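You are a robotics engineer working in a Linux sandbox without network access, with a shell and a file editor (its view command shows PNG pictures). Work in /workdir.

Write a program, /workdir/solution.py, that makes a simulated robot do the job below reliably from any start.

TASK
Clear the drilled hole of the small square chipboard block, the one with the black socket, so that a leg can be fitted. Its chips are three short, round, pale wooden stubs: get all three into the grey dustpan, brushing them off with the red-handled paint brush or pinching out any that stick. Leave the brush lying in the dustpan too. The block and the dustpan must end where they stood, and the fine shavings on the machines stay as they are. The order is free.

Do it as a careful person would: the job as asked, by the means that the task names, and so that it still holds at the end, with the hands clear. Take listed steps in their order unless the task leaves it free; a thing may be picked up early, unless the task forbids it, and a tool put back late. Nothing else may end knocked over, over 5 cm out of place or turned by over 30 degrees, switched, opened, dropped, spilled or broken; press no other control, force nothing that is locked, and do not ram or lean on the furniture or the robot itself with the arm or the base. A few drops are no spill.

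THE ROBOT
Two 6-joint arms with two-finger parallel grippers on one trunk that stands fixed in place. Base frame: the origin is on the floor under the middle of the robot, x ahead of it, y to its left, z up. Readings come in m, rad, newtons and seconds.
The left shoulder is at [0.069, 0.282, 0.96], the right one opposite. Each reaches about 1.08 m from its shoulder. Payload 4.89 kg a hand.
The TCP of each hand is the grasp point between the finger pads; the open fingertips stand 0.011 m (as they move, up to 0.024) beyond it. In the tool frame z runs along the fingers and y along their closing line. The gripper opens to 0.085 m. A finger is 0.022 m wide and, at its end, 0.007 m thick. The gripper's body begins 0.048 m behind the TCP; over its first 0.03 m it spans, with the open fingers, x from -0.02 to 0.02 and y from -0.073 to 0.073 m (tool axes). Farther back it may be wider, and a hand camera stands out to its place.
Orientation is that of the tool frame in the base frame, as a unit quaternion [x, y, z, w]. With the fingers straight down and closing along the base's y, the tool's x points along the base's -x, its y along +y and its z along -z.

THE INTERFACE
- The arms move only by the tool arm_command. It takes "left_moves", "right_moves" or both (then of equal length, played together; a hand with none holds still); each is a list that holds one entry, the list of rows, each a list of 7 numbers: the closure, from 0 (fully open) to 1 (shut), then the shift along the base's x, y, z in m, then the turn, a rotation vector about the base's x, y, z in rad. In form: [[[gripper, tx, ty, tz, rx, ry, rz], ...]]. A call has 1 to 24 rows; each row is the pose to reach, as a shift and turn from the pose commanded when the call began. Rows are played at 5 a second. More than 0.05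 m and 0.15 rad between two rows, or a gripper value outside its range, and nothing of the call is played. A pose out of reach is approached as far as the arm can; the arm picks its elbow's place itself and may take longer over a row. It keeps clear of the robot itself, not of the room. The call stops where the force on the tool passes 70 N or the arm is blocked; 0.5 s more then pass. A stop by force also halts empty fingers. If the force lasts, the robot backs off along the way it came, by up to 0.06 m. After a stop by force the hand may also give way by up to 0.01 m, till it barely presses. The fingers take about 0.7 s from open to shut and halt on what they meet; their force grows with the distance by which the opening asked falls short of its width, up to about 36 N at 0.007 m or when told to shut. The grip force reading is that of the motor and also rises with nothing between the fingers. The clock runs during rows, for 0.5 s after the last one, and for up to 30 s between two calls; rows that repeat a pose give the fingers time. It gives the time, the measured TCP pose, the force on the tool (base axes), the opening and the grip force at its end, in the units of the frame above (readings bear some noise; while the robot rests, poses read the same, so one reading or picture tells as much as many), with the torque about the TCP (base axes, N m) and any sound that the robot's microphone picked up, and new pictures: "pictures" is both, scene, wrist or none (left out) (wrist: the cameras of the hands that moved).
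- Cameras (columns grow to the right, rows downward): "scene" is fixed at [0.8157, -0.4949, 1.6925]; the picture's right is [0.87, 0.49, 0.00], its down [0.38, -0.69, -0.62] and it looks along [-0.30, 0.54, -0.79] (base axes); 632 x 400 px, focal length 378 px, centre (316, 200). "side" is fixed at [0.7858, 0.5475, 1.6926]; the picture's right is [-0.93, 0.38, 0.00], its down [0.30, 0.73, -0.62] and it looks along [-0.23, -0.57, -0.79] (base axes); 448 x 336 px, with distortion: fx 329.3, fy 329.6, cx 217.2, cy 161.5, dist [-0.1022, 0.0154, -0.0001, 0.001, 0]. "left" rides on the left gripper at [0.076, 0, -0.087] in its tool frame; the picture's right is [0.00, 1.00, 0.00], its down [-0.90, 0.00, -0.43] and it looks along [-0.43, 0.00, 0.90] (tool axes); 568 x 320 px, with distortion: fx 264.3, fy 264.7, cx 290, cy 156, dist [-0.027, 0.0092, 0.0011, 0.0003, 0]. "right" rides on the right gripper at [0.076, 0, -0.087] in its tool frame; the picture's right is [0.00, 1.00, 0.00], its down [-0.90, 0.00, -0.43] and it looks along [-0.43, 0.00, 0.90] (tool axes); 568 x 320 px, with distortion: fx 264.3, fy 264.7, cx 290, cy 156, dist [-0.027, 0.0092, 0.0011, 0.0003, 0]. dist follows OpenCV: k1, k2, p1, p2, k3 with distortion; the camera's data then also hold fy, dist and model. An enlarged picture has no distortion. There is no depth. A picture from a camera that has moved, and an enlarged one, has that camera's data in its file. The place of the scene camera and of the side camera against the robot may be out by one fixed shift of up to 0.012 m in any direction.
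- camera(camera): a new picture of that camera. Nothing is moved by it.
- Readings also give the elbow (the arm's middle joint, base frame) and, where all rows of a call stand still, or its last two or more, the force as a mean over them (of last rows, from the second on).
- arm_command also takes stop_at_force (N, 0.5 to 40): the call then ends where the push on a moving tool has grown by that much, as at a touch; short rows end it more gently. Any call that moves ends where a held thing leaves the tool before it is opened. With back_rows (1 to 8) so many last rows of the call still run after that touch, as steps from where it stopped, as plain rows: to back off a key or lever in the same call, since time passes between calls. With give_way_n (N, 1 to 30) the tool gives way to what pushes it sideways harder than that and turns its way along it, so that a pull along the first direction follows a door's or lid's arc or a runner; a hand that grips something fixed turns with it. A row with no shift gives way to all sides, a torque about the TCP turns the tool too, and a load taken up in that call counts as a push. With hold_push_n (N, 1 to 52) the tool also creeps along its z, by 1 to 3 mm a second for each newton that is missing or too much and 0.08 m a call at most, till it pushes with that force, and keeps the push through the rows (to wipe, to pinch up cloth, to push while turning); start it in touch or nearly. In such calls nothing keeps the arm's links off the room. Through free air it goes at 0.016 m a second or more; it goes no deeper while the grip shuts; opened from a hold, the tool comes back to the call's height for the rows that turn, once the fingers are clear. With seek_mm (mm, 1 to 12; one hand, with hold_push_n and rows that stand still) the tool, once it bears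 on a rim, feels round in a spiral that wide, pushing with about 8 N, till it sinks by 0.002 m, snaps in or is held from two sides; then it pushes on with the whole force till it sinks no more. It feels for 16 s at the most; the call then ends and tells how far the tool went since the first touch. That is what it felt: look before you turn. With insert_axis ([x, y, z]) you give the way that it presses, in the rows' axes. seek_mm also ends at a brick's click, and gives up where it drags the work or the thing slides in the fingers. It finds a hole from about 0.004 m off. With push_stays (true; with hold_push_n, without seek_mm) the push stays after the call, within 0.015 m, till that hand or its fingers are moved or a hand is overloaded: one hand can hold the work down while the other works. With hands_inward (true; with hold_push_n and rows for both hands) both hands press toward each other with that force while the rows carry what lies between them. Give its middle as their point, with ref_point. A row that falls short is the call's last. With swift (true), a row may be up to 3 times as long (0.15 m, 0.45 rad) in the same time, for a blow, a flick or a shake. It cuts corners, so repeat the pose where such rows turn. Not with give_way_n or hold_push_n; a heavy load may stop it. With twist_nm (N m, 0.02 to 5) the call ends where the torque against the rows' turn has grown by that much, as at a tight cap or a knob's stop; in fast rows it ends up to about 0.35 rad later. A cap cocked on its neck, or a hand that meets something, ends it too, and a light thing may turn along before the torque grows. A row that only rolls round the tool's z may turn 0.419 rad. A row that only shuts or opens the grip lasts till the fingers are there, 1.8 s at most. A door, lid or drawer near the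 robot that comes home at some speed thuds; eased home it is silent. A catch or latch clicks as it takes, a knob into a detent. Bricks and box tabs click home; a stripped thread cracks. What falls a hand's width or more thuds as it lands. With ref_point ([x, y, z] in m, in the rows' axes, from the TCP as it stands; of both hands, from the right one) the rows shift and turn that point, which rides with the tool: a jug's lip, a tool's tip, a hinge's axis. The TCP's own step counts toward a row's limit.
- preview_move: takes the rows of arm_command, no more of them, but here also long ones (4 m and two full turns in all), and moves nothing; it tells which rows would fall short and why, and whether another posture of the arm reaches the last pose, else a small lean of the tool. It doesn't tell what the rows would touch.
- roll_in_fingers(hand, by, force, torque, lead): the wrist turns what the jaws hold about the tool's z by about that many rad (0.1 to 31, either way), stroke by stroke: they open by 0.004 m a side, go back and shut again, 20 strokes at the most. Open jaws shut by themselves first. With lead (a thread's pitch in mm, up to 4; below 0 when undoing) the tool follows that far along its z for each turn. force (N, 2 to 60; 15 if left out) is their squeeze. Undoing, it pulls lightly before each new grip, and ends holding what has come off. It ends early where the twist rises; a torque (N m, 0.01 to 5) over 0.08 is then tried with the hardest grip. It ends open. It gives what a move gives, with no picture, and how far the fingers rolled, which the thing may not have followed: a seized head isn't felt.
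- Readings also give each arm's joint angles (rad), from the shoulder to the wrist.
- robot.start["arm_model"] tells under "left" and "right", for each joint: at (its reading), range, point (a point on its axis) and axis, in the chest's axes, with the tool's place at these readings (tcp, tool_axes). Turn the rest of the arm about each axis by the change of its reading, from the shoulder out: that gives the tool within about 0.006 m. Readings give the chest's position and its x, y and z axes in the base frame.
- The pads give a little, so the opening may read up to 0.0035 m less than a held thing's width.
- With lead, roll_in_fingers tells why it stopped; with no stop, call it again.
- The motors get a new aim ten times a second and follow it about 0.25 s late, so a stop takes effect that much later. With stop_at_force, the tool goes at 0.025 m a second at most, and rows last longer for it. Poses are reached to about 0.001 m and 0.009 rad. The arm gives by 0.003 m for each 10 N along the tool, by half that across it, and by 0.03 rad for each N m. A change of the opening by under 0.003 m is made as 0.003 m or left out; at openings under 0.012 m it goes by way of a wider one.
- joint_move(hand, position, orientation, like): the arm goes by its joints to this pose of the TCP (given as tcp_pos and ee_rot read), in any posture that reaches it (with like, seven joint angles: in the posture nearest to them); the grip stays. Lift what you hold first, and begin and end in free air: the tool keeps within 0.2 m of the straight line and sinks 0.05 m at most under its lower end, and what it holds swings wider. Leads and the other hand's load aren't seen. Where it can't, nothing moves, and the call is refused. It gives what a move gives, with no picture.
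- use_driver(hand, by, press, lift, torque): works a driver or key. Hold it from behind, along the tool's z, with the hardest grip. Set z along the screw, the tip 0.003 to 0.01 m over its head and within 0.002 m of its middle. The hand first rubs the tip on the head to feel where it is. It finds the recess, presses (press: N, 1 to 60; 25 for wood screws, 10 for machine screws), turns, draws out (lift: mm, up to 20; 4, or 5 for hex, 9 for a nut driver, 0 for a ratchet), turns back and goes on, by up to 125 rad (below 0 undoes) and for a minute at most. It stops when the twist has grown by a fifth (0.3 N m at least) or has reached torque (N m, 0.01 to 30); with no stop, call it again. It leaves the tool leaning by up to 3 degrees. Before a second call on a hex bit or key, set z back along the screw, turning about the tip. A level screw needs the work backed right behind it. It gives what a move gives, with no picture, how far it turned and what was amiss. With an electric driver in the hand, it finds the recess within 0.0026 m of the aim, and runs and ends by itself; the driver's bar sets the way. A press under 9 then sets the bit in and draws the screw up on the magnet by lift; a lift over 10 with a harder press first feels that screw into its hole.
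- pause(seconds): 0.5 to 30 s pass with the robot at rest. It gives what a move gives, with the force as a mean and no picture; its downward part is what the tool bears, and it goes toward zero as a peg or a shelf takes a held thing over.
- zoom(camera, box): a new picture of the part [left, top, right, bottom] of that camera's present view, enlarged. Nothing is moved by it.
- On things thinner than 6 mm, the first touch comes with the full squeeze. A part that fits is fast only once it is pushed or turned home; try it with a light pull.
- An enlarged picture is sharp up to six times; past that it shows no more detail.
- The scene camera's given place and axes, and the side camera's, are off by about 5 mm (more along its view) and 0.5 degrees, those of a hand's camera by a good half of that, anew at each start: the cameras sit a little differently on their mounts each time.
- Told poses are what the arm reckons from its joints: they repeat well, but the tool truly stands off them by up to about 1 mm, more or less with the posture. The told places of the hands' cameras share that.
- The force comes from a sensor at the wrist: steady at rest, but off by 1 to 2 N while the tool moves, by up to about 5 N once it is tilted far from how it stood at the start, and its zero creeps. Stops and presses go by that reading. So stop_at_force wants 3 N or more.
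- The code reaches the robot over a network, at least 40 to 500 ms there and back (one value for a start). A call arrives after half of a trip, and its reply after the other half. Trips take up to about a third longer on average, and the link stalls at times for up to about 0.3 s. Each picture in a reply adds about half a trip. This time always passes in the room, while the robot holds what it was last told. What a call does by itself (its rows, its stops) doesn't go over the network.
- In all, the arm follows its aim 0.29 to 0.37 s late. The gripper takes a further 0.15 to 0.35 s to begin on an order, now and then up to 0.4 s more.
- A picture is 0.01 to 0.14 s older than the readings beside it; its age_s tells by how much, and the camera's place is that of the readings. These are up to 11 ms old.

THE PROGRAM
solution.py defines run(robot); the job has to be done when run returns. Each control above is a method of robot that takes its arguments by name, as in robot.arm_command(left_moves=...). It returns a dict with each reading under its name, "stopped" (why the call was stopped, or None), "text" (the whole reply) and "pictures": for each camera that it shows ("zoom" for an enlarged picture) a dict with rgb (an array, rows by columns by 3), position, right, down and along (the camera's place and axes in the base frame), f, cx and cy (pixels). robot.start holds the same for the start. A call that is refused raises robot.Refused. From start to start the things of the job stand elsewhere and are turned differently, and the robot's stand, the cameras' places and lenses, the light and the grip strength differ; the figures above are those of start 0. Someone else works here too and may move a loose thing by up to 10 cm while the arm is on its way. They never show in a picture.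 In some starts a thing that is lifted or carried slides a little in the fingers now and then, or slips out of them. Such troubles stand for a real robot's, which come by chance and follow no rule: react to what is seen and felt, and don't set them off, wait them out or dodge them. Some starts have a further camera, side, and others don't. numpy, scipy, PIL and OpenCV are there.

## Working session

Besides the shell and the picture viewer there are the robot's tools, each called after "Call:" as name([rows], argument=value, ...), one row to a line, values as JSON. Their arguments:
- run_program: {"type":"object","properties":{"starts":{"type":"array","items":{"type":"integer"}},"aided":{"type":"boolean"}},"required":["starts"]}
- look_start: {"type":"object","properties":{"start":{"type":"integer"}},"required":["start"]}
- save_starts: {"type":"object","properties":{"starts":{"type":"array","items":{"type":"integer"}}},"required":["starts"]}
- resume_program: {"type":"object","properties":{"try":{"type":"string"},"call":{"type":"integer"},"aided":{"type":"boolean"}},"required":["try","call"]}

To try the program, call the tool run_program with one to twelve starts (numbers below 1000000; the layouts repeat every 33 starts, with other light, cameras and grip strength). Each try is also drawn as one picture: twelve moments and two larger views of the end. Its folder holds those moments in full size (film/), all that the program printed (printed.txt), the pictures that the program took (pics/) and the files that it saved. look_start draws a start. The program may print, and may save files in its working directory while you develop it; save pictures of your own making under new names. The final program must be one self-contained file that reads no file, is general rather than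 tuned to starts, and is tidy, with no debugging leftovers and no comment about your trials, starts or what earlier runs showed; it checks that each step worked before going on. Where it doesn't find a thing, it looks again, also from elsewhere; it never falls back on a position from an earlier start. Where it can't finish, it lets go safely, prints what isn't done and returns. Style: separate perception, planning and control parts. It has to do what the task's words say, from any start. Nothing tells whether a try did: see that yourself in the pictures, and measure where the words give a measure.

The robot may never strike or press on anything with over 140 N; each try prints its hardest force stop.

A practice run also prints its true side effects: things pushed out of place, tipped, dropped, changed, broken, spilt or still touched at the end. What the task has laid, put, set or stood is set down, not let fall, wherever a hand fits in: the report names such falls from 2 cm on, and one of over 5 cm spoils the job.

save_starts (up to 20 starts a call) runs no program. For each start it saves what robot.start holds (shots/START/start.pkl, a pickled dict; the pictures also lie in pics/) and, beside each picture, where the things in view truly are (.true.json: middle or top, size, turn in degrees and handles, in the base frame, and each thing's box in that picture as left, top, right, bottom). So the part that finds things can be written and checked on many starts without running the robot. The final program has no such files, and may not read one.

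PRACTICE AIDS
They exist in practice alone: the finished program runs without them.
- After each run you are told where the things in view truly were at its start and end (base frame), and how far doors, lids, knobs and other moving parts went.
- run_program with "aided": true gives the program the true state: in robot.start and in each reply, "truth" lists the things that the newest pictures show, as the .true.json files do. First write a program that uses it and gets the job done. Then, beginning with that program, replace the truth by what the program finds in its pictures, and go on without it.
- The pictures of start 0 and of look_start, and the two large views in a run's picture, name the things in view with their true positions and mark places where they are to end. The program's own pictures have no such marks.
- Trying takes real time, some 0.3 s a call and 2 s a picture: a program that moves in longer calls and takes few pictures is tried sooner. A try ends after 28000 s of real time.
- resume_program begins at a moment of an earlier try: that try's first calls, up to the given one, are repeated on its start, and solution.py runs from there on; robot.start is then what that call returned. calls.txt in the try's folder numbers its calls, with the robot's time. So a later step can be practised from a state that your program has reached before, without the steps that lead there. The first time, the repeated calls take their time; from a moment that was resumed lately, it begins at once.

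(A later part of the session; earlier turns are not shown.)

```bash
cd /workdir && wc -l src/*.py dev/*.py && cat dev/build.sh && cat src/a_base.py
```

```text
   242 src/a_base.py
   394 src/b_see.py
   394 src/c_plan.py
   429 src/d_do.py
    64 dev/base.py
    51 dev/base2.py
    81 dev/cam0.py
    16 dev/col.py
    13 dev/col2.py
    72 dev/dbg.py
    19 dev/e1.py
     9 dev/e2.py
    14 dev/e3.py
    16 dev/e4.py
    34 dev/exp1.py
    20 dev/exp2.py
    38 dev/exp3.py
    15 dev/exp4.py
    15 dev/exp5.py
    24 dev/kin.py
    13 dev/m1.py
    24 dev/m2.py
    24 dev/m3.py
    13 dev/mont.py
    39 dev/p1.py
     8 dev/pic.py
    13 dev/reach.py
    25 dev/rec.py
     8 dev/rp.py
    18 dev/strk.py
     9 dev/sub.py
    28 dev/t1.py
     7 dev/t2.py
    20 dev/t3.py
    16 dev/t4.py
    14 dev/t5.py
     9 dev/vm.py
     9 dev/y0.py
  2257 total
#!/bin/bash
cd /workdir
{ cat src/a_base.py; echo; cat src/b_see.py; echo; cat src/c_plan.py; echo; cat src/d_do.py; for f in "$@"; do cat dev/$f.py; done; } > solution.py
python3 -c "import solution" && rm -rf __pycache__
"""Clear three wooden stubs off the socket block into the dustpan and leave the brush in it too.

The right hand lays the brush in the dustpan. The left hand slides the pan round until its lip
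meets the block, takes the brush and sweeps the stubs in, lays the brush down, pinches out any
stub that is left, and slides the pan back.
"""
import copy
import itertools
from collections import namedtuple
from contextlib import suppress
from dataclasses import dataclass, field, replace

import cv2
import numpy as np
from scipy.optimize import least_squares, minimize
from scipy.spatial.transform import Rotation

# --------------------------------------------------------------------------------------------
# Sizes of the things, in m, each in its own frame with z from the surface that it stands on
# --------------------------------------------------------------------------------------------

BLOCK_HALF, BLOCK_TOP = (0.055, 0.06), 0.018
SOCKET_RADIUS, SOCKET_TOP = 0.021, 0.034
STUB_COUNT, STUB_HALF, STUB_RADIUS = 3, 0.02, 0.005

# The pan's x runs from the lip to the end of the handle.
PAN_LIP, PAN_STRIP, PAN_BACK, PAN_END = -0.1715, -0.127, 0.042, 0.1715
PAN_HALF, PAN_FLOOR, PAN_WALL = 0.1215, 0.005, 0.06
PAN_HANDLE_HALF, PAN_HANDLE_Z = 0.0108, 0.049

# The brush's x runs from the end of the handle to the tip; the profile holds (x, half width).
BRUSH_HALF, BRUSH_THICK, BRUSH_FERRULE, BRUSH_BRISTLES = 0.11, 0.016, 0.015, 0.054
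BRUSH_PROFILE = np.array([(-0.11, 0.003), (-0.105, 0.009), (-0.095, 0.0135), (-0.08, 0.015),
                          (-0.06, 0.0135), (-0.045, 0.011), (-0.03, 0.01), (-0.02, 0.012),
                          (-0.01, 0.017), (0, 0.021), (0.018, 0.0245), (0.11, 0.0255)])

JAW_OPEN = 0.085
HAND_CAMERA = np.array([0.076, 0, -0.087])
UP = np.array([0., 0., 1.])


class Trouble(Exception):
    """A step could not be done."""


class NoWay(Trouble):
    """No plan was found for a step."""


# --------------------------------------------------------------------------------------------
# Geometry
# --------------------------------------------------------------------------------------------

def wrap(angle):
    return (angle + np.pi) % (2 * np.pi) - np.pi


def heading(angle):
    return np.array([np.cos(angle), np.sin(angle), 0.])


def lattice(*axes):
    """All points with one coordinate from each of the axes."""
    return np.stack(np.meshgrid(*axes, indexing='ij'), -1).reshape(-1, len(axes)).astype(float)


def spread(low, high, step):
    """The middles of equal cells, each about a step long, that fill low..high."""
    count = max(1, round((high - low) / step))
    return low + (high - low) * (np.arange(count) + 0.5) / count


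@dataclass(frozen=True, eq=False)
class Pose:
    pos: np.ndarray
    rot: Rotation

    @staticmethod
    def level(pos, yaw, pitch=0.):
        """A frame whose x heads along yaw and dips by pitch."""
        return Pose(np.array(pos, float), Rotation.from_euler('ZY', [yaw, pitch]))

    @property
    def axis(self):
        return self.rot.apply([1., 0., 0.])

    @property
    def yaw(self):
        side = self.rot.apply([0., 1., 0.])
        return np.arctan2(-side[0], side[1])

    @property
    def pitch(self):
        return np.arctan2(-self.axis[2], self.axis @ heading(self.yaw))

    def at(self, local):
        return self.pos + self.rot.apply(np.array(local, float))

    def local(self, points):
        return self.rot.inv().apply(np.asarray(points) - self.pos)

    def shifted(self, shift):
        return replace(self, pos=self.pos + shift)

    def inverse(self):
        return Pose(self.local(np.zeros(3)), self.rot.inv())

    def __mul__(self, other):
        return Pose(self.at(other.pos), self.rot * other.rot)

    def near(self, other, distance, angle):
        return (np.linalg.norm(self.pos - other.pos) < distance
                and (self.rot * other.rot.inv()).magnitude() < angle)


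def tool_pose(pos, yaw, lean=0., toward=0.):
    """The tool pointing down with its camera looking along yaw, then leaned to point toward a heading."""
    swing = Rotation.from_rotvec(lean * heading(toward - np.pi / 2))
    return Pose(np.array(pos, float), swing * Rotation.from_euler('ZY', [yaw, np.pi]))


def fingertip_reach(opening):
    """How far the fingertips, which swing on levers, stand beyond the TCP."""
    def lever(width):
        return np.sqrt(0.057 ** 2 - (width / 2 - 0.0065) ** 2)
    return 0.011 + lever(opening) - lever(JAW_OPEN)


def brush_half_width(x):
    return np.interp(x, *BRUSH_PROFILE.T)


@dataclass(frozen=True)
class Solid:
    """A box between two corners in a frame, with its upright edges grown by a rounding."""
    frame: Pose
    low: tuple
    high: tuple
    rounding: float = 0.

    def distance(self, points):
        local = self.frame.local(points)
        out = np.maximum(self.low - local, local - self.high)
        flat = np.hypot(*np.maximum(out[:, :2], 0).T) + np.minimum(out[:, :2].max(axis=1), 0) - self.rounding
        up = out[:, 2]
        return np.hypot(np.maximum(flat, 0), np.maximum(up, 0)) + np.minimum(np.maximum(flat, up), 0)


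def clearance(balls, solids):
    """The least gap between balls, given as rows of x, y, z and radius, and solids."""
    return min(((solid.distance(balls[:, :3]) - balls[:, 3]).min() for solid in solids), default=np.inf)


def balls(points, radius=0.):
    return np.c_[points, np.full(len(points), radius)]


PRESS_BOXES = [((0, -0.1, 0), (0.25, 0.1, 0.032)), ((0.1, -0.03, 0), (0.25, 0.03, 0.3)),
               ((0.095, -0.07, 0.13), (0.25, 0.045, 0.31)), ((0.11, -0.07, 0.3), (0.19, -0.04, 0.44)),
               ((0.055, -0.078, 0.42), (0.135, -0.032, 0.57))]
SANDER_BOXES = [((0, -0.15, 0), (0.35, 0.15, 0.022)), ((0.04, -0.115, 0), (0.35, 0.115, 0.15)),
                ((0.003, -0.15, 0.135), (0.145, 0.15, 0.157)), ((0.145, -0.135, 0.1), (0.35, 0.135, 0.29))]
BORER_BOXES = [((0, 0, 0), (0.45, 0.5, 0.028)), ((0.02, 0.02, 0), (0.45, 0.48, 0.07)),
               ((0.29, 0, 0), (0.45, 0.5, 0.16)), ((0.22, 0.16, 0), (0.45, 0.34, 0.6)),
               ((0.09, 0.15, 0.5), (0.45, 0.2, 0.66))]
PAN_BOXES = [((0.03, -0.118, 0), (PAN_BACK + 0.004, 0.118, PAN_WALL + 0.004)),
             ((PAN_BACK, -PAN_HANDLE_HALF, 0.04), (PAN_END, PAN_HANDLE_HALF, 0.06))] + [
    ((x, min(0.113 * side, 0.123 * side), 0), (PAN_BACK, max(0.113 * side, 0.123 * side), top))
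    for x, top in ((-0.16, 0.017), (-0.12, 0.032), (-0.08, 0.047), (-0.04, 0.062)) for side in (-1, 1)]


@dataclass
class Bench:
    """What is known of the bench and of the things on it."""
    level: float = None
    edge: Pose = None
    block: Pose = None
    pan: Pose = None
    brush: Pose = None
    stubs: list = field(default_factory=list)
    machines: list = field(default_factory=list)

    def support(self, points):
        """The height over the bench of what a small thing would rest on at each point; NaN off the bench."""
        height = np.where(self.edge.local(points)[:, 0] > 0, 0, np.nan)
        for machine in self.machines:
            height[machine.distance(points) < 0.001] = np.nan
        if self.pan is not None:
            height[in_pan(self.pan, points, 0, PAN_LIP)] = PAN_FLOOR
        on_block = np.abs(self.block.local(points)[:, :2])
        height[(on_block < BLOCK_HALF).all(axis=1)] = BLOCK_TOP
        height[np.hypot(*on_block.T) < SOCKET_RADIUS] = SOCKET_TOP
        return height

    def slab(self):
        """The bench's top; all the room under its level while the edge is not known."""
        return Solid(self.edge or Pose.level((0, 0, self.level), 0), (0, -3, -1), (3, 3, 0))

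    def pan_floor(self):
        return Solid(self.pan, (PAN_STRIP - 0.01, -PAN_HALF, 0), (PAN_BACK, PAN_HALF, PAN_FLOOR))

    def solids(self, but=()):
        """Everything that a hand has to keep clear of, but for the things given."""
        parts = [(self.block, (-BLOCK_HALF[0], -BLOCK_HALF[1], 0), (*BLOCK_HALF, BLOCK_TOP)),
                 (self.block, (0, 0, 0), (0, 0, SOCKET_TOP), SOCKET_RADIUS),
                 (self.brush, (-BRUSH_HALF, -0.015, 0), (0, 0.015, BRUSH_THICK)),
                 (self.brush, (-0.01, -0.0255, 0), (BRUSH_HALF, 0.0255, BRUSH_THICK))]
        parts += [(self.pan, *box) for box in PAN_BOXES]
        stub_size = np.array([STUB_HALF, STUB_RADIUS, STUB_RADIUS])
        parts += [(stub, -stub_size, stub_size) for stub in self.stubs]
        return self.machines + [Solid(*part) for part in parts
                                if part[0] is not None and part[0] not in but]

    def move_pan(self, pose):
        """Note that the pan has been slid to a pose, and with it what lies in it."""
        pan = Pose.level(np.r_[pose.pos[:2], self.level], pose.yaw)
        self.brush, *self.stubs = (pan * self.pan.inverse() * thing
                                   if thing and in_pan(self.pan, thing.pos[None], 0, PAN_LIP)[0] else thing
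                                   for thing in [self.brush, *self.stubs])
        self.pan = pan

    def stray_stubs(self, front=PAN_STRIP + 0.005):
        """The stubs that do not lie on the pan's floor behind a line, by default the end of its sloping lip."""
        return [stub for stub in self.stubs
                if not in_pan(self.pan, stub.pos[None], 0.022, front)[0] or stub.pos[2] > self.level + 0.04]

    def covered(self, known, seen):
        """Those of the stubs known before that are not seen now because the brush lies over them."""
        return [stub for stub in known if not any(stub.near(other, 0.03, 4) for other in seen)
                and self.brush and (np.abs(self.brush.local(stub.pos)[:2]) < (BRUSH_HALF + 0.01, 0.035)).all()]

    def brush_in_pan(self):
        return (self.brush is not None and abs(self.brush.pitch) < 0.2
                and in_pan(self.pan, self.brush.pos[None], 0.027, PAN_STRIP)[0]
                and in_pan(self.pan, self.brush.at([(-0.1, 0, 0), (0.1, 0, 0)]), 0, PAN_LIP).all())


def in_pan(pan, points, margin, front):
    """Which points lie over the pan's floor behind a front line, with a margin to that line and the sides."""
    x, y = pan.local(points)[:, :2].T
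    return (front + margin < x) & (x < PAN_BACK) & (np.abs(y) < PAN_HALF - margin)
```

```bash
cd /workdir && cat src/b_see.py
```

```text
# --------------------------------------------------------------------------------------------
# Perception
# --------------------------------------------------------------------------------------------

Match = namedtuple('Match', 'score pose')


def best_match(matches):
    return max(matches, key=lambda match: match.score)


def ramp(value, low, high):
    return np.clip((value - low) / (high - low), 0, 1)


def colour_maps(rgb):
    """How much each pixel is (+1) or is not (-1) of each colour, judged against the bench's wood."""
    log = np.log(cv2.GaussianBlur(rgb.astype(np.float32), (0, 0), 0.7) + 4)
    red, yellow, light = log[..., 0] - log[..., 1], log[..., 1] - log[..., 2], log[..., 1]
    wood = (0.08 < red) & (red < 0.35) & (0.2 < yellow) & (yellow < 0.55) & (light > 4)
    level = [np.median(c[wood]) for c in (red, yellow, light)] if wood.sum() > 3000 else (0.19, 0.36, 4.7)
    red, yellow, light = red - level[0], yellow - level[1], np.exp(light - level[2])
    maps = {
        'wood': ramp(yellow, -0.22, -0.1) * ramp(red, 0.3, 0.2),
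        'grey': ramp(yellow, -0.08, -0.24) * ramp(abs(red + 0.17), 0.24, 0.14),
        'black': ramp(light, 0.62, 0.22) * ramp(yellow, 0.2, -0.05) * ramp(abs(red + 0.15), 0.45, 0.3),
        'brown': ramp(yellow, 0.08, 0.26) * ramp(red, 0.4, 0.3),
        'red': ramp(red, 0.2, 0.6) * ramp(yellow - red, 0.3, -0.1),
        'blue': ramp(red, -0.25, -0.5) * ramp(yellow, -0.3, -0.5),
        'green': ramp(red, -0.3, -0.5) * ramp(yellow, -0.35, -0.2),
        'orange': ramp(yellow, 0.4, 0.9) * ramp(red, 0.25, 0.4) * ramp(yellow - red, -0.1, 0.3),
        'peach': ramp(red - 0.33 * yellow, 0.02, 0.045) * ramp(red, 0.4, 0.25) * ramp(light, 0.25, 0.6),
    }
    return {name: (2 * value - 1).astype(np.float32) for name, value in maps.items()}


class View:
    """A hand camera's picture with its geometry; `free` marks the pixels that the hand leaves clear."""

    def __init__(self, picture, tool, opening, mount):
        self.rgb = picture['rgb']
        axes = np.array([picture['right'], picture['down'], picture['along']])
        self.told = Pose(np.array(picture['position'], float), Rotation.from_matrix(axes.T))
        self.focal = np.array([picture['f'], picture.get('fy', picture['f'])])
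        self.centre = np.array([picture['cx'], picture['cy']]) - 0.5
        self.lens = np.array(picture.get('dist', np.zeros(5)), float)
        self.set_mount(mount)
        self.maps = colour_maps(self.rgb)
        self.free = np.ones(self.rgb.shape[:2], np.float32)
        inner, tip = opening / 2, fingertip_reach(opening)
        for side in (-1, 1):
            finger = lattice((-0.014, 0.014), (inner - 0.003, inner + 0.017), (tip + 0.003, tip - 0.04))
            knuckle = np.vstack([lattice((-0.02, 0.02), (inner - 0.012, inner + 0.028), (tip - 0.033, -0.06)),
                                 lattice((-0.02, 0.02), [0.078], [-0.06])])
            for part in (finger, knuckle):
                self.fill(self.free, tool.at(part * (1, side, 1)), 0)

    def set_mount(self, mount):
        """Correct the told place of the camera by a shift and a turn in its own axes."""
        self.pos = self.told.at(mount[:3])
        self.axes = (self.told.rot * Rotation.from_rotvec(mount[3:])).as_matrix()

    def fill(self, image, points, value):
        cv2.fillConvexPoly(image, cv2.convexHull(np.rint(self.project(points)).astype(np.int32)), value)

    def without(self, colour, points):
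        """A copy of this view with a colour blotted out within the outline of these points."""
        other = copy.copy(self)
        other.maps = {**self.maps, colour: self.maps[colour].copy()}
        self.fill(other.maps[colour], points, -1)
        return other

    def project(self, points):
        seen = (points - self.pos) @ self.axes
        x, y = np.moveaxis(seen[..., :2] / np.maximum(seen[..., 2:], 1e-3), -1, 0)
        k1, k2, p1, p2, k3 = self.lens
        r2 = np.minimum(x * x + y * y, 3)
        gain = 1 + r2 * (k1 + r2 * (k2 + r2 * k3))
        bent = np.stack([x * gain + 2 * p1 * x * y + p2 * (r2 + 2 * x * x),
                         y * gain + 2 * p2 * x * y + p1 * (r2 + 2 * y * y)], -1)
        return np.clip(bent * self.focal + self.centre, -1e4, 1e4)

    def on_level(self, pixels, z):
        """Where the rays through these pixels meet the level z."""
        flat = (np.asarray(pixels, float) - self.centre) / self.focal
        flat = cv2.undistortPoints(flat.reshape(-1, 1, 2), np.eye(3), self.lens)[:, 0]
        rays = np.c_[flat, np.ones(len(flat))] @ self.axes.T
        return self.pos + rays * ((z - self.pos[2]) / rays[:, 2])[:, None]

    def read(self, colour, points):
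        """The colour at these points, and 1 where they can be seen, else 0."""
        pixels = self.project(points if points.ndim == 3 else points[None]).astype(np.float32)
        value, seen = (cv2.remap(image, pixels, None, cv2.INTER_LINEAR).reshape(points.shape[:-1])
                       for image in (self.maps[colour], self.free))
        return value * seen, seen


def blend(readings):
    """The mean of the views' readings at each point over those that show it; 0 where none does."""
    values, seen = np.sum(list(readings), axis=0)
    return values / np.maximum(seen, 1)


def level_grid(centre, reach, step, z):
    """A square of points on the level z, as rows (x) by columns (y)."""
    offsets = np.arange(-round(reach / step), round(reach / step) + 1) * step
    return lattice(centre[0] + offsets, centre[1] + offsets, [z]).reshape(len(offsets), -1, 3)


class Shape:
    """What a thing looks like: level patches that are (weight > 0) or are not (< 0) of a colour."""

    def __init__(self, step, least_score, patches):
        self.step, self.least_score = step, least_score
        self.size = max(np.hypot(*points[:, :2].T).max() for _, _, points in patches)
        total = sum(abs(weight) for _, weight, _ in patches)
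        layers = {}
        for colour, weight, points in patches:
            weights = np.full(len(points), weight / total / len(points))
            layers.setdefault((colour, points[0, 2]), []).append(np.c_[points, weights])
        self.layers = {key: np.vstack(parts) for key, parts in layers.items()}

    def placed(self, points, pose, view):
        return pose.at(points)

    def score(self, views, pose):
        """How well the views show the thing at this pose, from -1 to 1."""
        return sum(layer[:, 3] @ blend(view.read(colour, self.placed(layer[:, :3], pose, view)) for view in views)
                   for (colour, _), layer in self.layers.items())

    def shown(self, view, pose):
        """Whether what this view can show of the thing is at this pose."""
        visible = sum(np.abs(layer[:, 3]) @ view.read(colour, self.placed(layer[:, :3], pose, view))[1]
                      for (colour, _), layer in self.layers.items())
        return self.score([view], pose) >= 0.35 * visible

    def search(self, views, centre, reach, yaws, allowed=None):
        """The best pose on a coarse grid about the centre, on the centre's level."""
        rim = int(self.size / self.step) + 2
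        grid = level_grid(centre, reach + rim * self.step, self.step, centre[2])
        images = {(colour, z): blend(view.read(colour, grid + z * UP) for view in views) for colour, z in self.layers}
        places = grid[rim:-rim, rim:-rim].reshape(-1, 3)
        barred = 0 if allowed is None else 2 * ~allowed(places)
        best = (-np.inf, None)
        for yaw in yaws:
            scores = -barred
            for key, layer in self.layers.items():
                template = np.zeros((2 * rim + 1, 2 * rim + 1), np.float32)
                cells = np.rint(Rotation.from_euler('z', yaw).apply(layer[:, :3])[:, :2] / self.step).astype(int)
                np.add.at(template, tuple(cells.T + rim), layer[:, 3])
                scores = scores + cv2.matchTemplate(images[key], template, cv2.TM_CCORR).ravel()
            if scores.max() > best[0]:
                best = (scores.max(), Pose.level(places[scores.argmax()], yaw))
        return best[1]

    def refine(self, views, pose, freedom=3):
        """Climb to the best (score, pose) over x, y, yaw and, with more freedom, z and pitch."""
        start = np.array([*pose.pos[:2], pose.yaw, pose.pos[2], pose.pitch])
        scale = self.step * np.array([1, 1, 1 / self.size, 1, 1 / self.size])

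        def moved(steps):
            x, y, yaw, z, pitch = start + scale * np.pad(steps, (0, 5 - freedom))
            return Pose.level((x, y, z), yaw, pitch)

        steps = np.zeros(freedom)
        for _ in range(2):
            simplex = steps + np.vstack([np.zeros(freedom), np.eye(freedom)])
            result = minimize(lambda s: -self.score(views, moved(s)), steps, method='Nelder-Mead',
                              options={'initial_simplex': simplex, 'xatol': 0.05, 'fatol': 1e-3})
            steps = result.x
        return Match(-result.fun, moved(steps))

    def match(self, views, centre, reach, yaws, allowed=None):
        """The best (score, pose) about the centre; a pose where the thing is not allowed scores less."""
        score, pose = self.refine(views, self.search(views, centre, reach, yaws, allowed), 3 if len(yaws) > 1 else 2)
        return Match(score - (0.2 if allowed and not allowed(pose.pos[None])[0] else 0), pose)

    def find(self, views, centre, reach, yaws):
        """The thing's pose on the centre's level, or None."""
        score, pose = self.match(views, centre, reach, yaws)
        return pose if score > self.least_score else None


class Rod(Shape):
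    """A round thing, which shows the same outline to every view."""

    def placed(self, points, pose, view):
        across = np.cross(pose.axis, pose.pos - view.pos)
        return pose.pos + points[:, :2] @ np.array([pose.axis, across / np.linalg.norm(across)])


def patch(x, y, z, step=0.002, mirrored=False):
    points = lattice(spread(*x, step), spread(*y, step), [z])
    return np.vstack([points, points * (1, -1, 1)]) if mirrored else points


def ring(inner, outer, z):
    points = patch((-outer, outer), (-outer, outer), z, 0.0015)
    radius = np.hypot(points[:, 0], points[:, 1])
    return points[(inner <= radius) & (radius <= outer)]


def border(half, inner, outer, z):
    """The band between two offsets of a rectangle's outline."""
    points = patch((-half[0] - outer, half[0] + outer), (-half[1] - outer, half[1] + outer), z)
    return points[(np.abs(points[:, :2]) - half).max(axis=1) >= inner]


def brush_band(x, inner, outer, z=0.65 * BRUSH_THICK):
    """The band between two offsets of the brush's outline."""
    points = patch(x, (-0.04, 0.04), z)
    offset = np.abs(points[:, 1]) - brush_half_width(points[:, 0])
    offset = np.maximum(offset, np.abs(points[:, 0]) - BRUSH_HALF)
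    return points[(inner <= offset) & (offset <= outer)]


BLOCK = Shape(0.003, 0.45, [
    ('black', 1, ring(0, SOCKET_RADIUS, SOCKET_TOP)),
    ('brown', -1, ring(0, SOCKET_RADIUS, SOCKET_TOP)),
    ('brown', 2, ring(SOCKET_RADIUS, 0.04, SOCKET_TOP)),
    ('brown', 3, border(BLOCK_HALF, -0.01, 0, BLOCK_TOP)),
    ('brown', 1, border(BLOCK_HALF, -0.01, 0, 0)),
    ('brown', -3, border(BLOCK_HALF, 0, 0.01, BLOCK_TOP)),
    ('wood', 2, border(BLOCK_HALF, 0, 0.01, BLOCK_TOP)),
])
PAN = Shape(0.004, 0.55, [
    ('black', 3, patch((PAN_LIP, PAN_STRIP), (-0.118, 0.118), 0.003, 0.004)),
    ('black', -1, patch((PAN_LIP - 0.016, PAN_LIP), (-0.118, 0.118), 0.003, 0.004)),
    ('black', -1, patch((PAN_STRIP, PAN_STRIP + 0.016), (-0.09, 0.09), 0.003, 0.004)),
    ('grey', 1, patch((PAN_STRIP, 0), (-0.11, 0.11), 0.003, 0.008)),
    ('grey', 1, patch((0.06, PAN_END), (-PAN_HANDLE_HALF, PAN_HANDLE_HALF), PAN_HANDLE_Z, 0.003)),
    ('grey', -1, patch((0.08, PAN_END), (PAN_HANDLE_HALF, 0.022), PAN_HANDLE_Z, 0.003, mirrored=True)),
])
BRUSH = Shape(0.003, 0.55, [
    ('red', 3, brush_band((-BRUSH_HALF, 0), -1, 0)),
    ('red', -2, brush_band((-BRUSH_HALF - 0.008, BRUSH_FERRULE), 0, 0.008)),
    ('red', 1, brush_band((0, BRUSH_FERRULE), -1, -0.004, BRUSH_THICK)),
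    ('red', -1, brush_band((BRUSH_FERRULE, 2 * BRUSH_FERRULE), -1, -0.004, BRUSH_THICK)),
    ('black', 1, brush_band((BRUSH_BRISTLES, BRUSH_HALF), -1, 0)),
    ('black', -0.5, brush_band((BRUSH_BRISTLES, BRUSH_HALF + 0.008), 0, 0.008)),
])
STUB = Rod(0.002, 0.4, [
    ('peach', 4, patch((-STUB_HALF, STUB_HALF), (-STUB_RADIUS, STUB_RADIUS), 0)),
    ('peach', -3, patch((-STUB_HALF, STUB_HALF), (STUB_RADIUS, 0.011), 0, mirrored=True)),
    ('peach', -0.5, patch((STUB_HALF, 0.026), (-STUB_RADIUS, STUB_RADIUS), 0)),
    ('peach', -0.5, patch((-0.026, -STUB_HALF), (-STUB_RADIUS, STUB_RADIUS), 0)),
])
# A machine's frame lies under its base's front edge: at the middle, for the borer at the corner.
PRESS = Shape(0.005, 0.45, [
    ('blue', 2, patch((0, 0.16), (-0.1, 0.1), 0.03, 0.005)),
    ('blue', 1, patch((0, 0.16), (-0.1, 0.1), 0, 0.005)),
    ('blue', -1, patch((-0.03, 0), (-0.1, 0.1), 0, 0.005)),
    ('blue', -0.5, patch((0, 0.16), (0.11, 0.13), 0.015, 0.005, mirrored=True)),
])
SANDER = Shape(0.005, 0.55, [
    ('orange', 2, patch((0, 0.04), (-0.15, 0.15), 0.02, 0.005)),
    ('orange', 1, patch((0, 0.04), (-0.15, 0.15), 0, 0.005)),
    ('wood', 2, patch((-0.03, 0), (-0.15, 0.15), 0, 0.005)),
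    ('wood', 1, patch((0, 0.04), (0.155, 0.175), 0.01, 0.005, mirrored=True)),
])
BORER = Shape(0.004, 0.45, [
    ('green', 2, patch((0, 0.2), (0, 0.02), 0.02, 0.004)),
    ('wood', 2, patch((0, 0.2), (-0.02, 0), 0.01, 0.004)),
    ('green', 1, patch((0, 0.016), (0, 0.1), 0.02, 0.004)),
    ('wood', 1, patch((-0.02, 0), (0, 0.1), 0.01, 0.004)),
])
BENCH_EDGE = Shape(0.004, 0.6, [
    ('wood', 1, patch((0, 0.03), (-0.06, 0.06), 0, 0.004)),
    ('wood', -1, patch((-0.03, 0), (-0.06, 0.06), 0, 0.004)),
])


SPOT_TRUST = 40
ANY_YAW = np.radians(np.arange(0, 360, 6))
HALF_TURN = np.radians(np.arange(0, 180, 10))
NEARLY_SQUARE = np.radians(np.arange(-9, 10, 3))


def find_block_at_any_level(view):
    """The block's rough pose from one view, its distance judged by its size."""
    found = best_match(BLOCK.match([view], view.on_level([view.centre], z)[0], 0.35, HALF_TURN)
                       for z in view.pos[2] - np.arange(0.2, 0.6, 0.025))
    return found.pose if found.score > BLOCK.least_score else None


def find_brush(views, bench, centre, reach):
    """The brush's pose: flat on what lies under it, unless the views agree that it is propped up."""
    found = best_match(BRUSH.match(views, np.r_[centre[:2], bench.level + z], reach, ANY_YAW) for z in (0, 0.025))
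    place = np.r_[found.pose.pos[:2], bench.level]
    place[2] += PAN_FLOOR * (bench.support(place[None])[0] == PAN_FLOOR)
    found = BRUSH.refine(views, Pose.level(place, found.pose.yaw))
    if len(views) > 1:
        score, pose = best_match(BRUSH.refine(views, found.pose.shifted(z * UP), 5) for z in (0, 0.025))
        if score > found.score + 0.03 and (pose.pos[2] > place[2] + 0.01 or abs(pose.pitch) > 0.14):
            found = Match(score, pose)
    return found.pose if found.score > BRUSH.least_score else None


def find_stubs(views, bench, centre, reach):
    """The stubs' poses, the clearest first; each one found is blotted out of the views."""
    stubs = []
    for _ in range(STUB_COUNT):
        found = best_match(STUB.match(views, np.r_[centre[:2], bench.level + height + STUB_RADIUS], reach, HALF_TURN,
                                      lambda places, height=height: bench.support(places) == height)
                           for height in (0, PAN_FLOOR, BLOCK_TOP, SOCKET_TOP))
        if sum(view.read('peach', found.pose.pos[None])[1][0] for view in views) > 1.5:
            for pitch in (0, -0.5, 0.5, -1.1, 1.1):
                score, pose = STUB.refine(views, Pose.level(found.pose.pos, found.pose.yaw, pitch), 5)
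                if score - 0.08 > found.score and pose.pos[2] - STUB_HALF * abs(np.sin(pose.pitch)) > bench.level:
                    found = Match(score - 0.08, pose)
        if found.score < STUB.least_score:
            break
        stubs.append(found.pose)
        outline = found.pose.at(lattice((-STUB_HALF, STUB_HALF), (-STUB_RADIUS, STUB_RADIUS), (-0.003, 0.003)))
        views = [view.without('peach', outline) for view in views]
    return stubs


def find_block(views, bench):
    """The block's pose: the known one, unless the views clearly show it elsewhere."""
    found = BLOCK.match(views, bench.block.pos, 0.12, HALF_TURN)
    moved = found.score > max(BLOCK.least_score, BLOCK.score(views, bench.block) + 0.08)
    return found.pose if moved else bench.block


def find_machine(shape, boxes, views, bench, centre):
    """The solids of a machine that stands square to the bench's edge; none if the views do not show it."""
    pose = shape.find(views, centre, 0.4, [bench.edge.yaw])
    return [Solid(pose, *box) for box in boxes] if pose else []


def matching_spots(views, centre, reach, z, allowed):
    """Spots of wood grain on the level z that two views share, as (view, view, z, pixel, pixel)."""
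    step, size, slack = 0.001, 12, 12
    wide = size + slack
    grid = level_grid(centre, reach + wide * step, step, z)
    flats = []
    for view in views:
        pixels = view.project(grid).astype(np.float32)
        light = np.log(cv2.remap(view.rgb.mean(axis=2).astype(np.float32), pixels, None, cv2.INTER_LINEAR) + 5)
        texture = cv2.GaussianBlur(light, (0, 0), 1) - cv2.GaussianBlur(light, (0, 0), 4)
        wood = (view.read('wood', grid)[0] > 0).astype(np.float32)
        flats.append((texture, cv2.blur(wood, (2 * size + 1,) * 2) > 0.97, pixels))
    spots, cells = [], range(wide, len(grid) - wide, size)
    for (a, b), i, j in itertools.product(itertools.combinations(range(len(views)), 2), cells, cells):
        if not (flats[a][1][i, j] and flats[b][1][i, j] and allowed(grid[i, j])):
            continue
        fit = cv2.matchTemplate(flats[b][0][i - wide:i + wide + 1, j - wide:j + wide + 1],
                                flats[a][0][i - size:i + size + 1, j - size:j + size + 1], cv2.TM_CCOEFF_NORMED)
        u, v = np.unravel_index(fit.argmax(), fit.shape)
        if fit[u, v] < 0.65 or min(u, v) == 0 or max(u, v) == 2 * slack:
            continue
        before, after = fit[[u - 1, u], [v, v - 1]], fit[[u + 1, u], [v, v + 1]]
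        bend = 2 * fit[u, v] - before - after
        if bend.min() > 0.03:
            shift = (np.array([u, v]) - slack + (after - before) / (2 * bend)) * step
            spots.append((a, b, z, *flats[a][2][i, j], *views[b].project(grid[i, j] + np.r_[shift, 0])))
    return spots


def fit_mount(views, spots, known_level):
    """The camera's error on its mount, and that of the levels, under which the views agree on the spots."""
    if len(spots) < 12:
        return np.zeros(6), 0.
    spots = np.array(spots)
    pairs = {(a, b): spots[(spots[:, 0] == a) & (spots[:, 1] == b)] for a, b in spots[:, :2].astype(int)}
    likely = np.array([0.002, 0.002, 0.003, 0.004, 0.004, 0.004, 0 if known_level else 0.02])

    def gaps(guess):
        error = guess * likely
        for view in views:
            view.set_mount(error[:6])
        return np.vstack([views[b].project(views[a].on_level(own[:, 3:5], own[:, 2] + error[6])) - own[:, 5:]
                          for (a, b), own in pairs.items()])

    guess = np.zeros(7)
    for tolerance in (8, 4, 2, 1, 1):
        weights = 1 / (1 + (gaps(guess) ** 2).sum(axis=1, keepdims=True) / tolerance ** 2)
        weights *= np.sqrt(SPOT_TRUST / (weights ** 2).sum())
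        guess = least_squares(lambda g, weights=weights: np.r_[(weights * gaps(g)).ravel(), g], guess).x
    gaps(guess)
    return (guess * likely)[:6], (guess * likely)[6]


def calibrate(views, bench, centre, known_level=True):
    """Fit the camera's mount to the grain of the bench and of the block's top in these views."""
    def off_block(point):
        return np.abs(bench.block.local(point)[:2]).max()

    spots = matching_spots(views, centre, 0.22, bench.level, lambda point: off_block(point) > 0.085)
    spots += matching_spots(views, bench.block.pos, 0.05, bench.level + BLOCK_TOP, lambda point: off_block(point) < 0.05)
    return fit_mount(views, spots, known_level)
```

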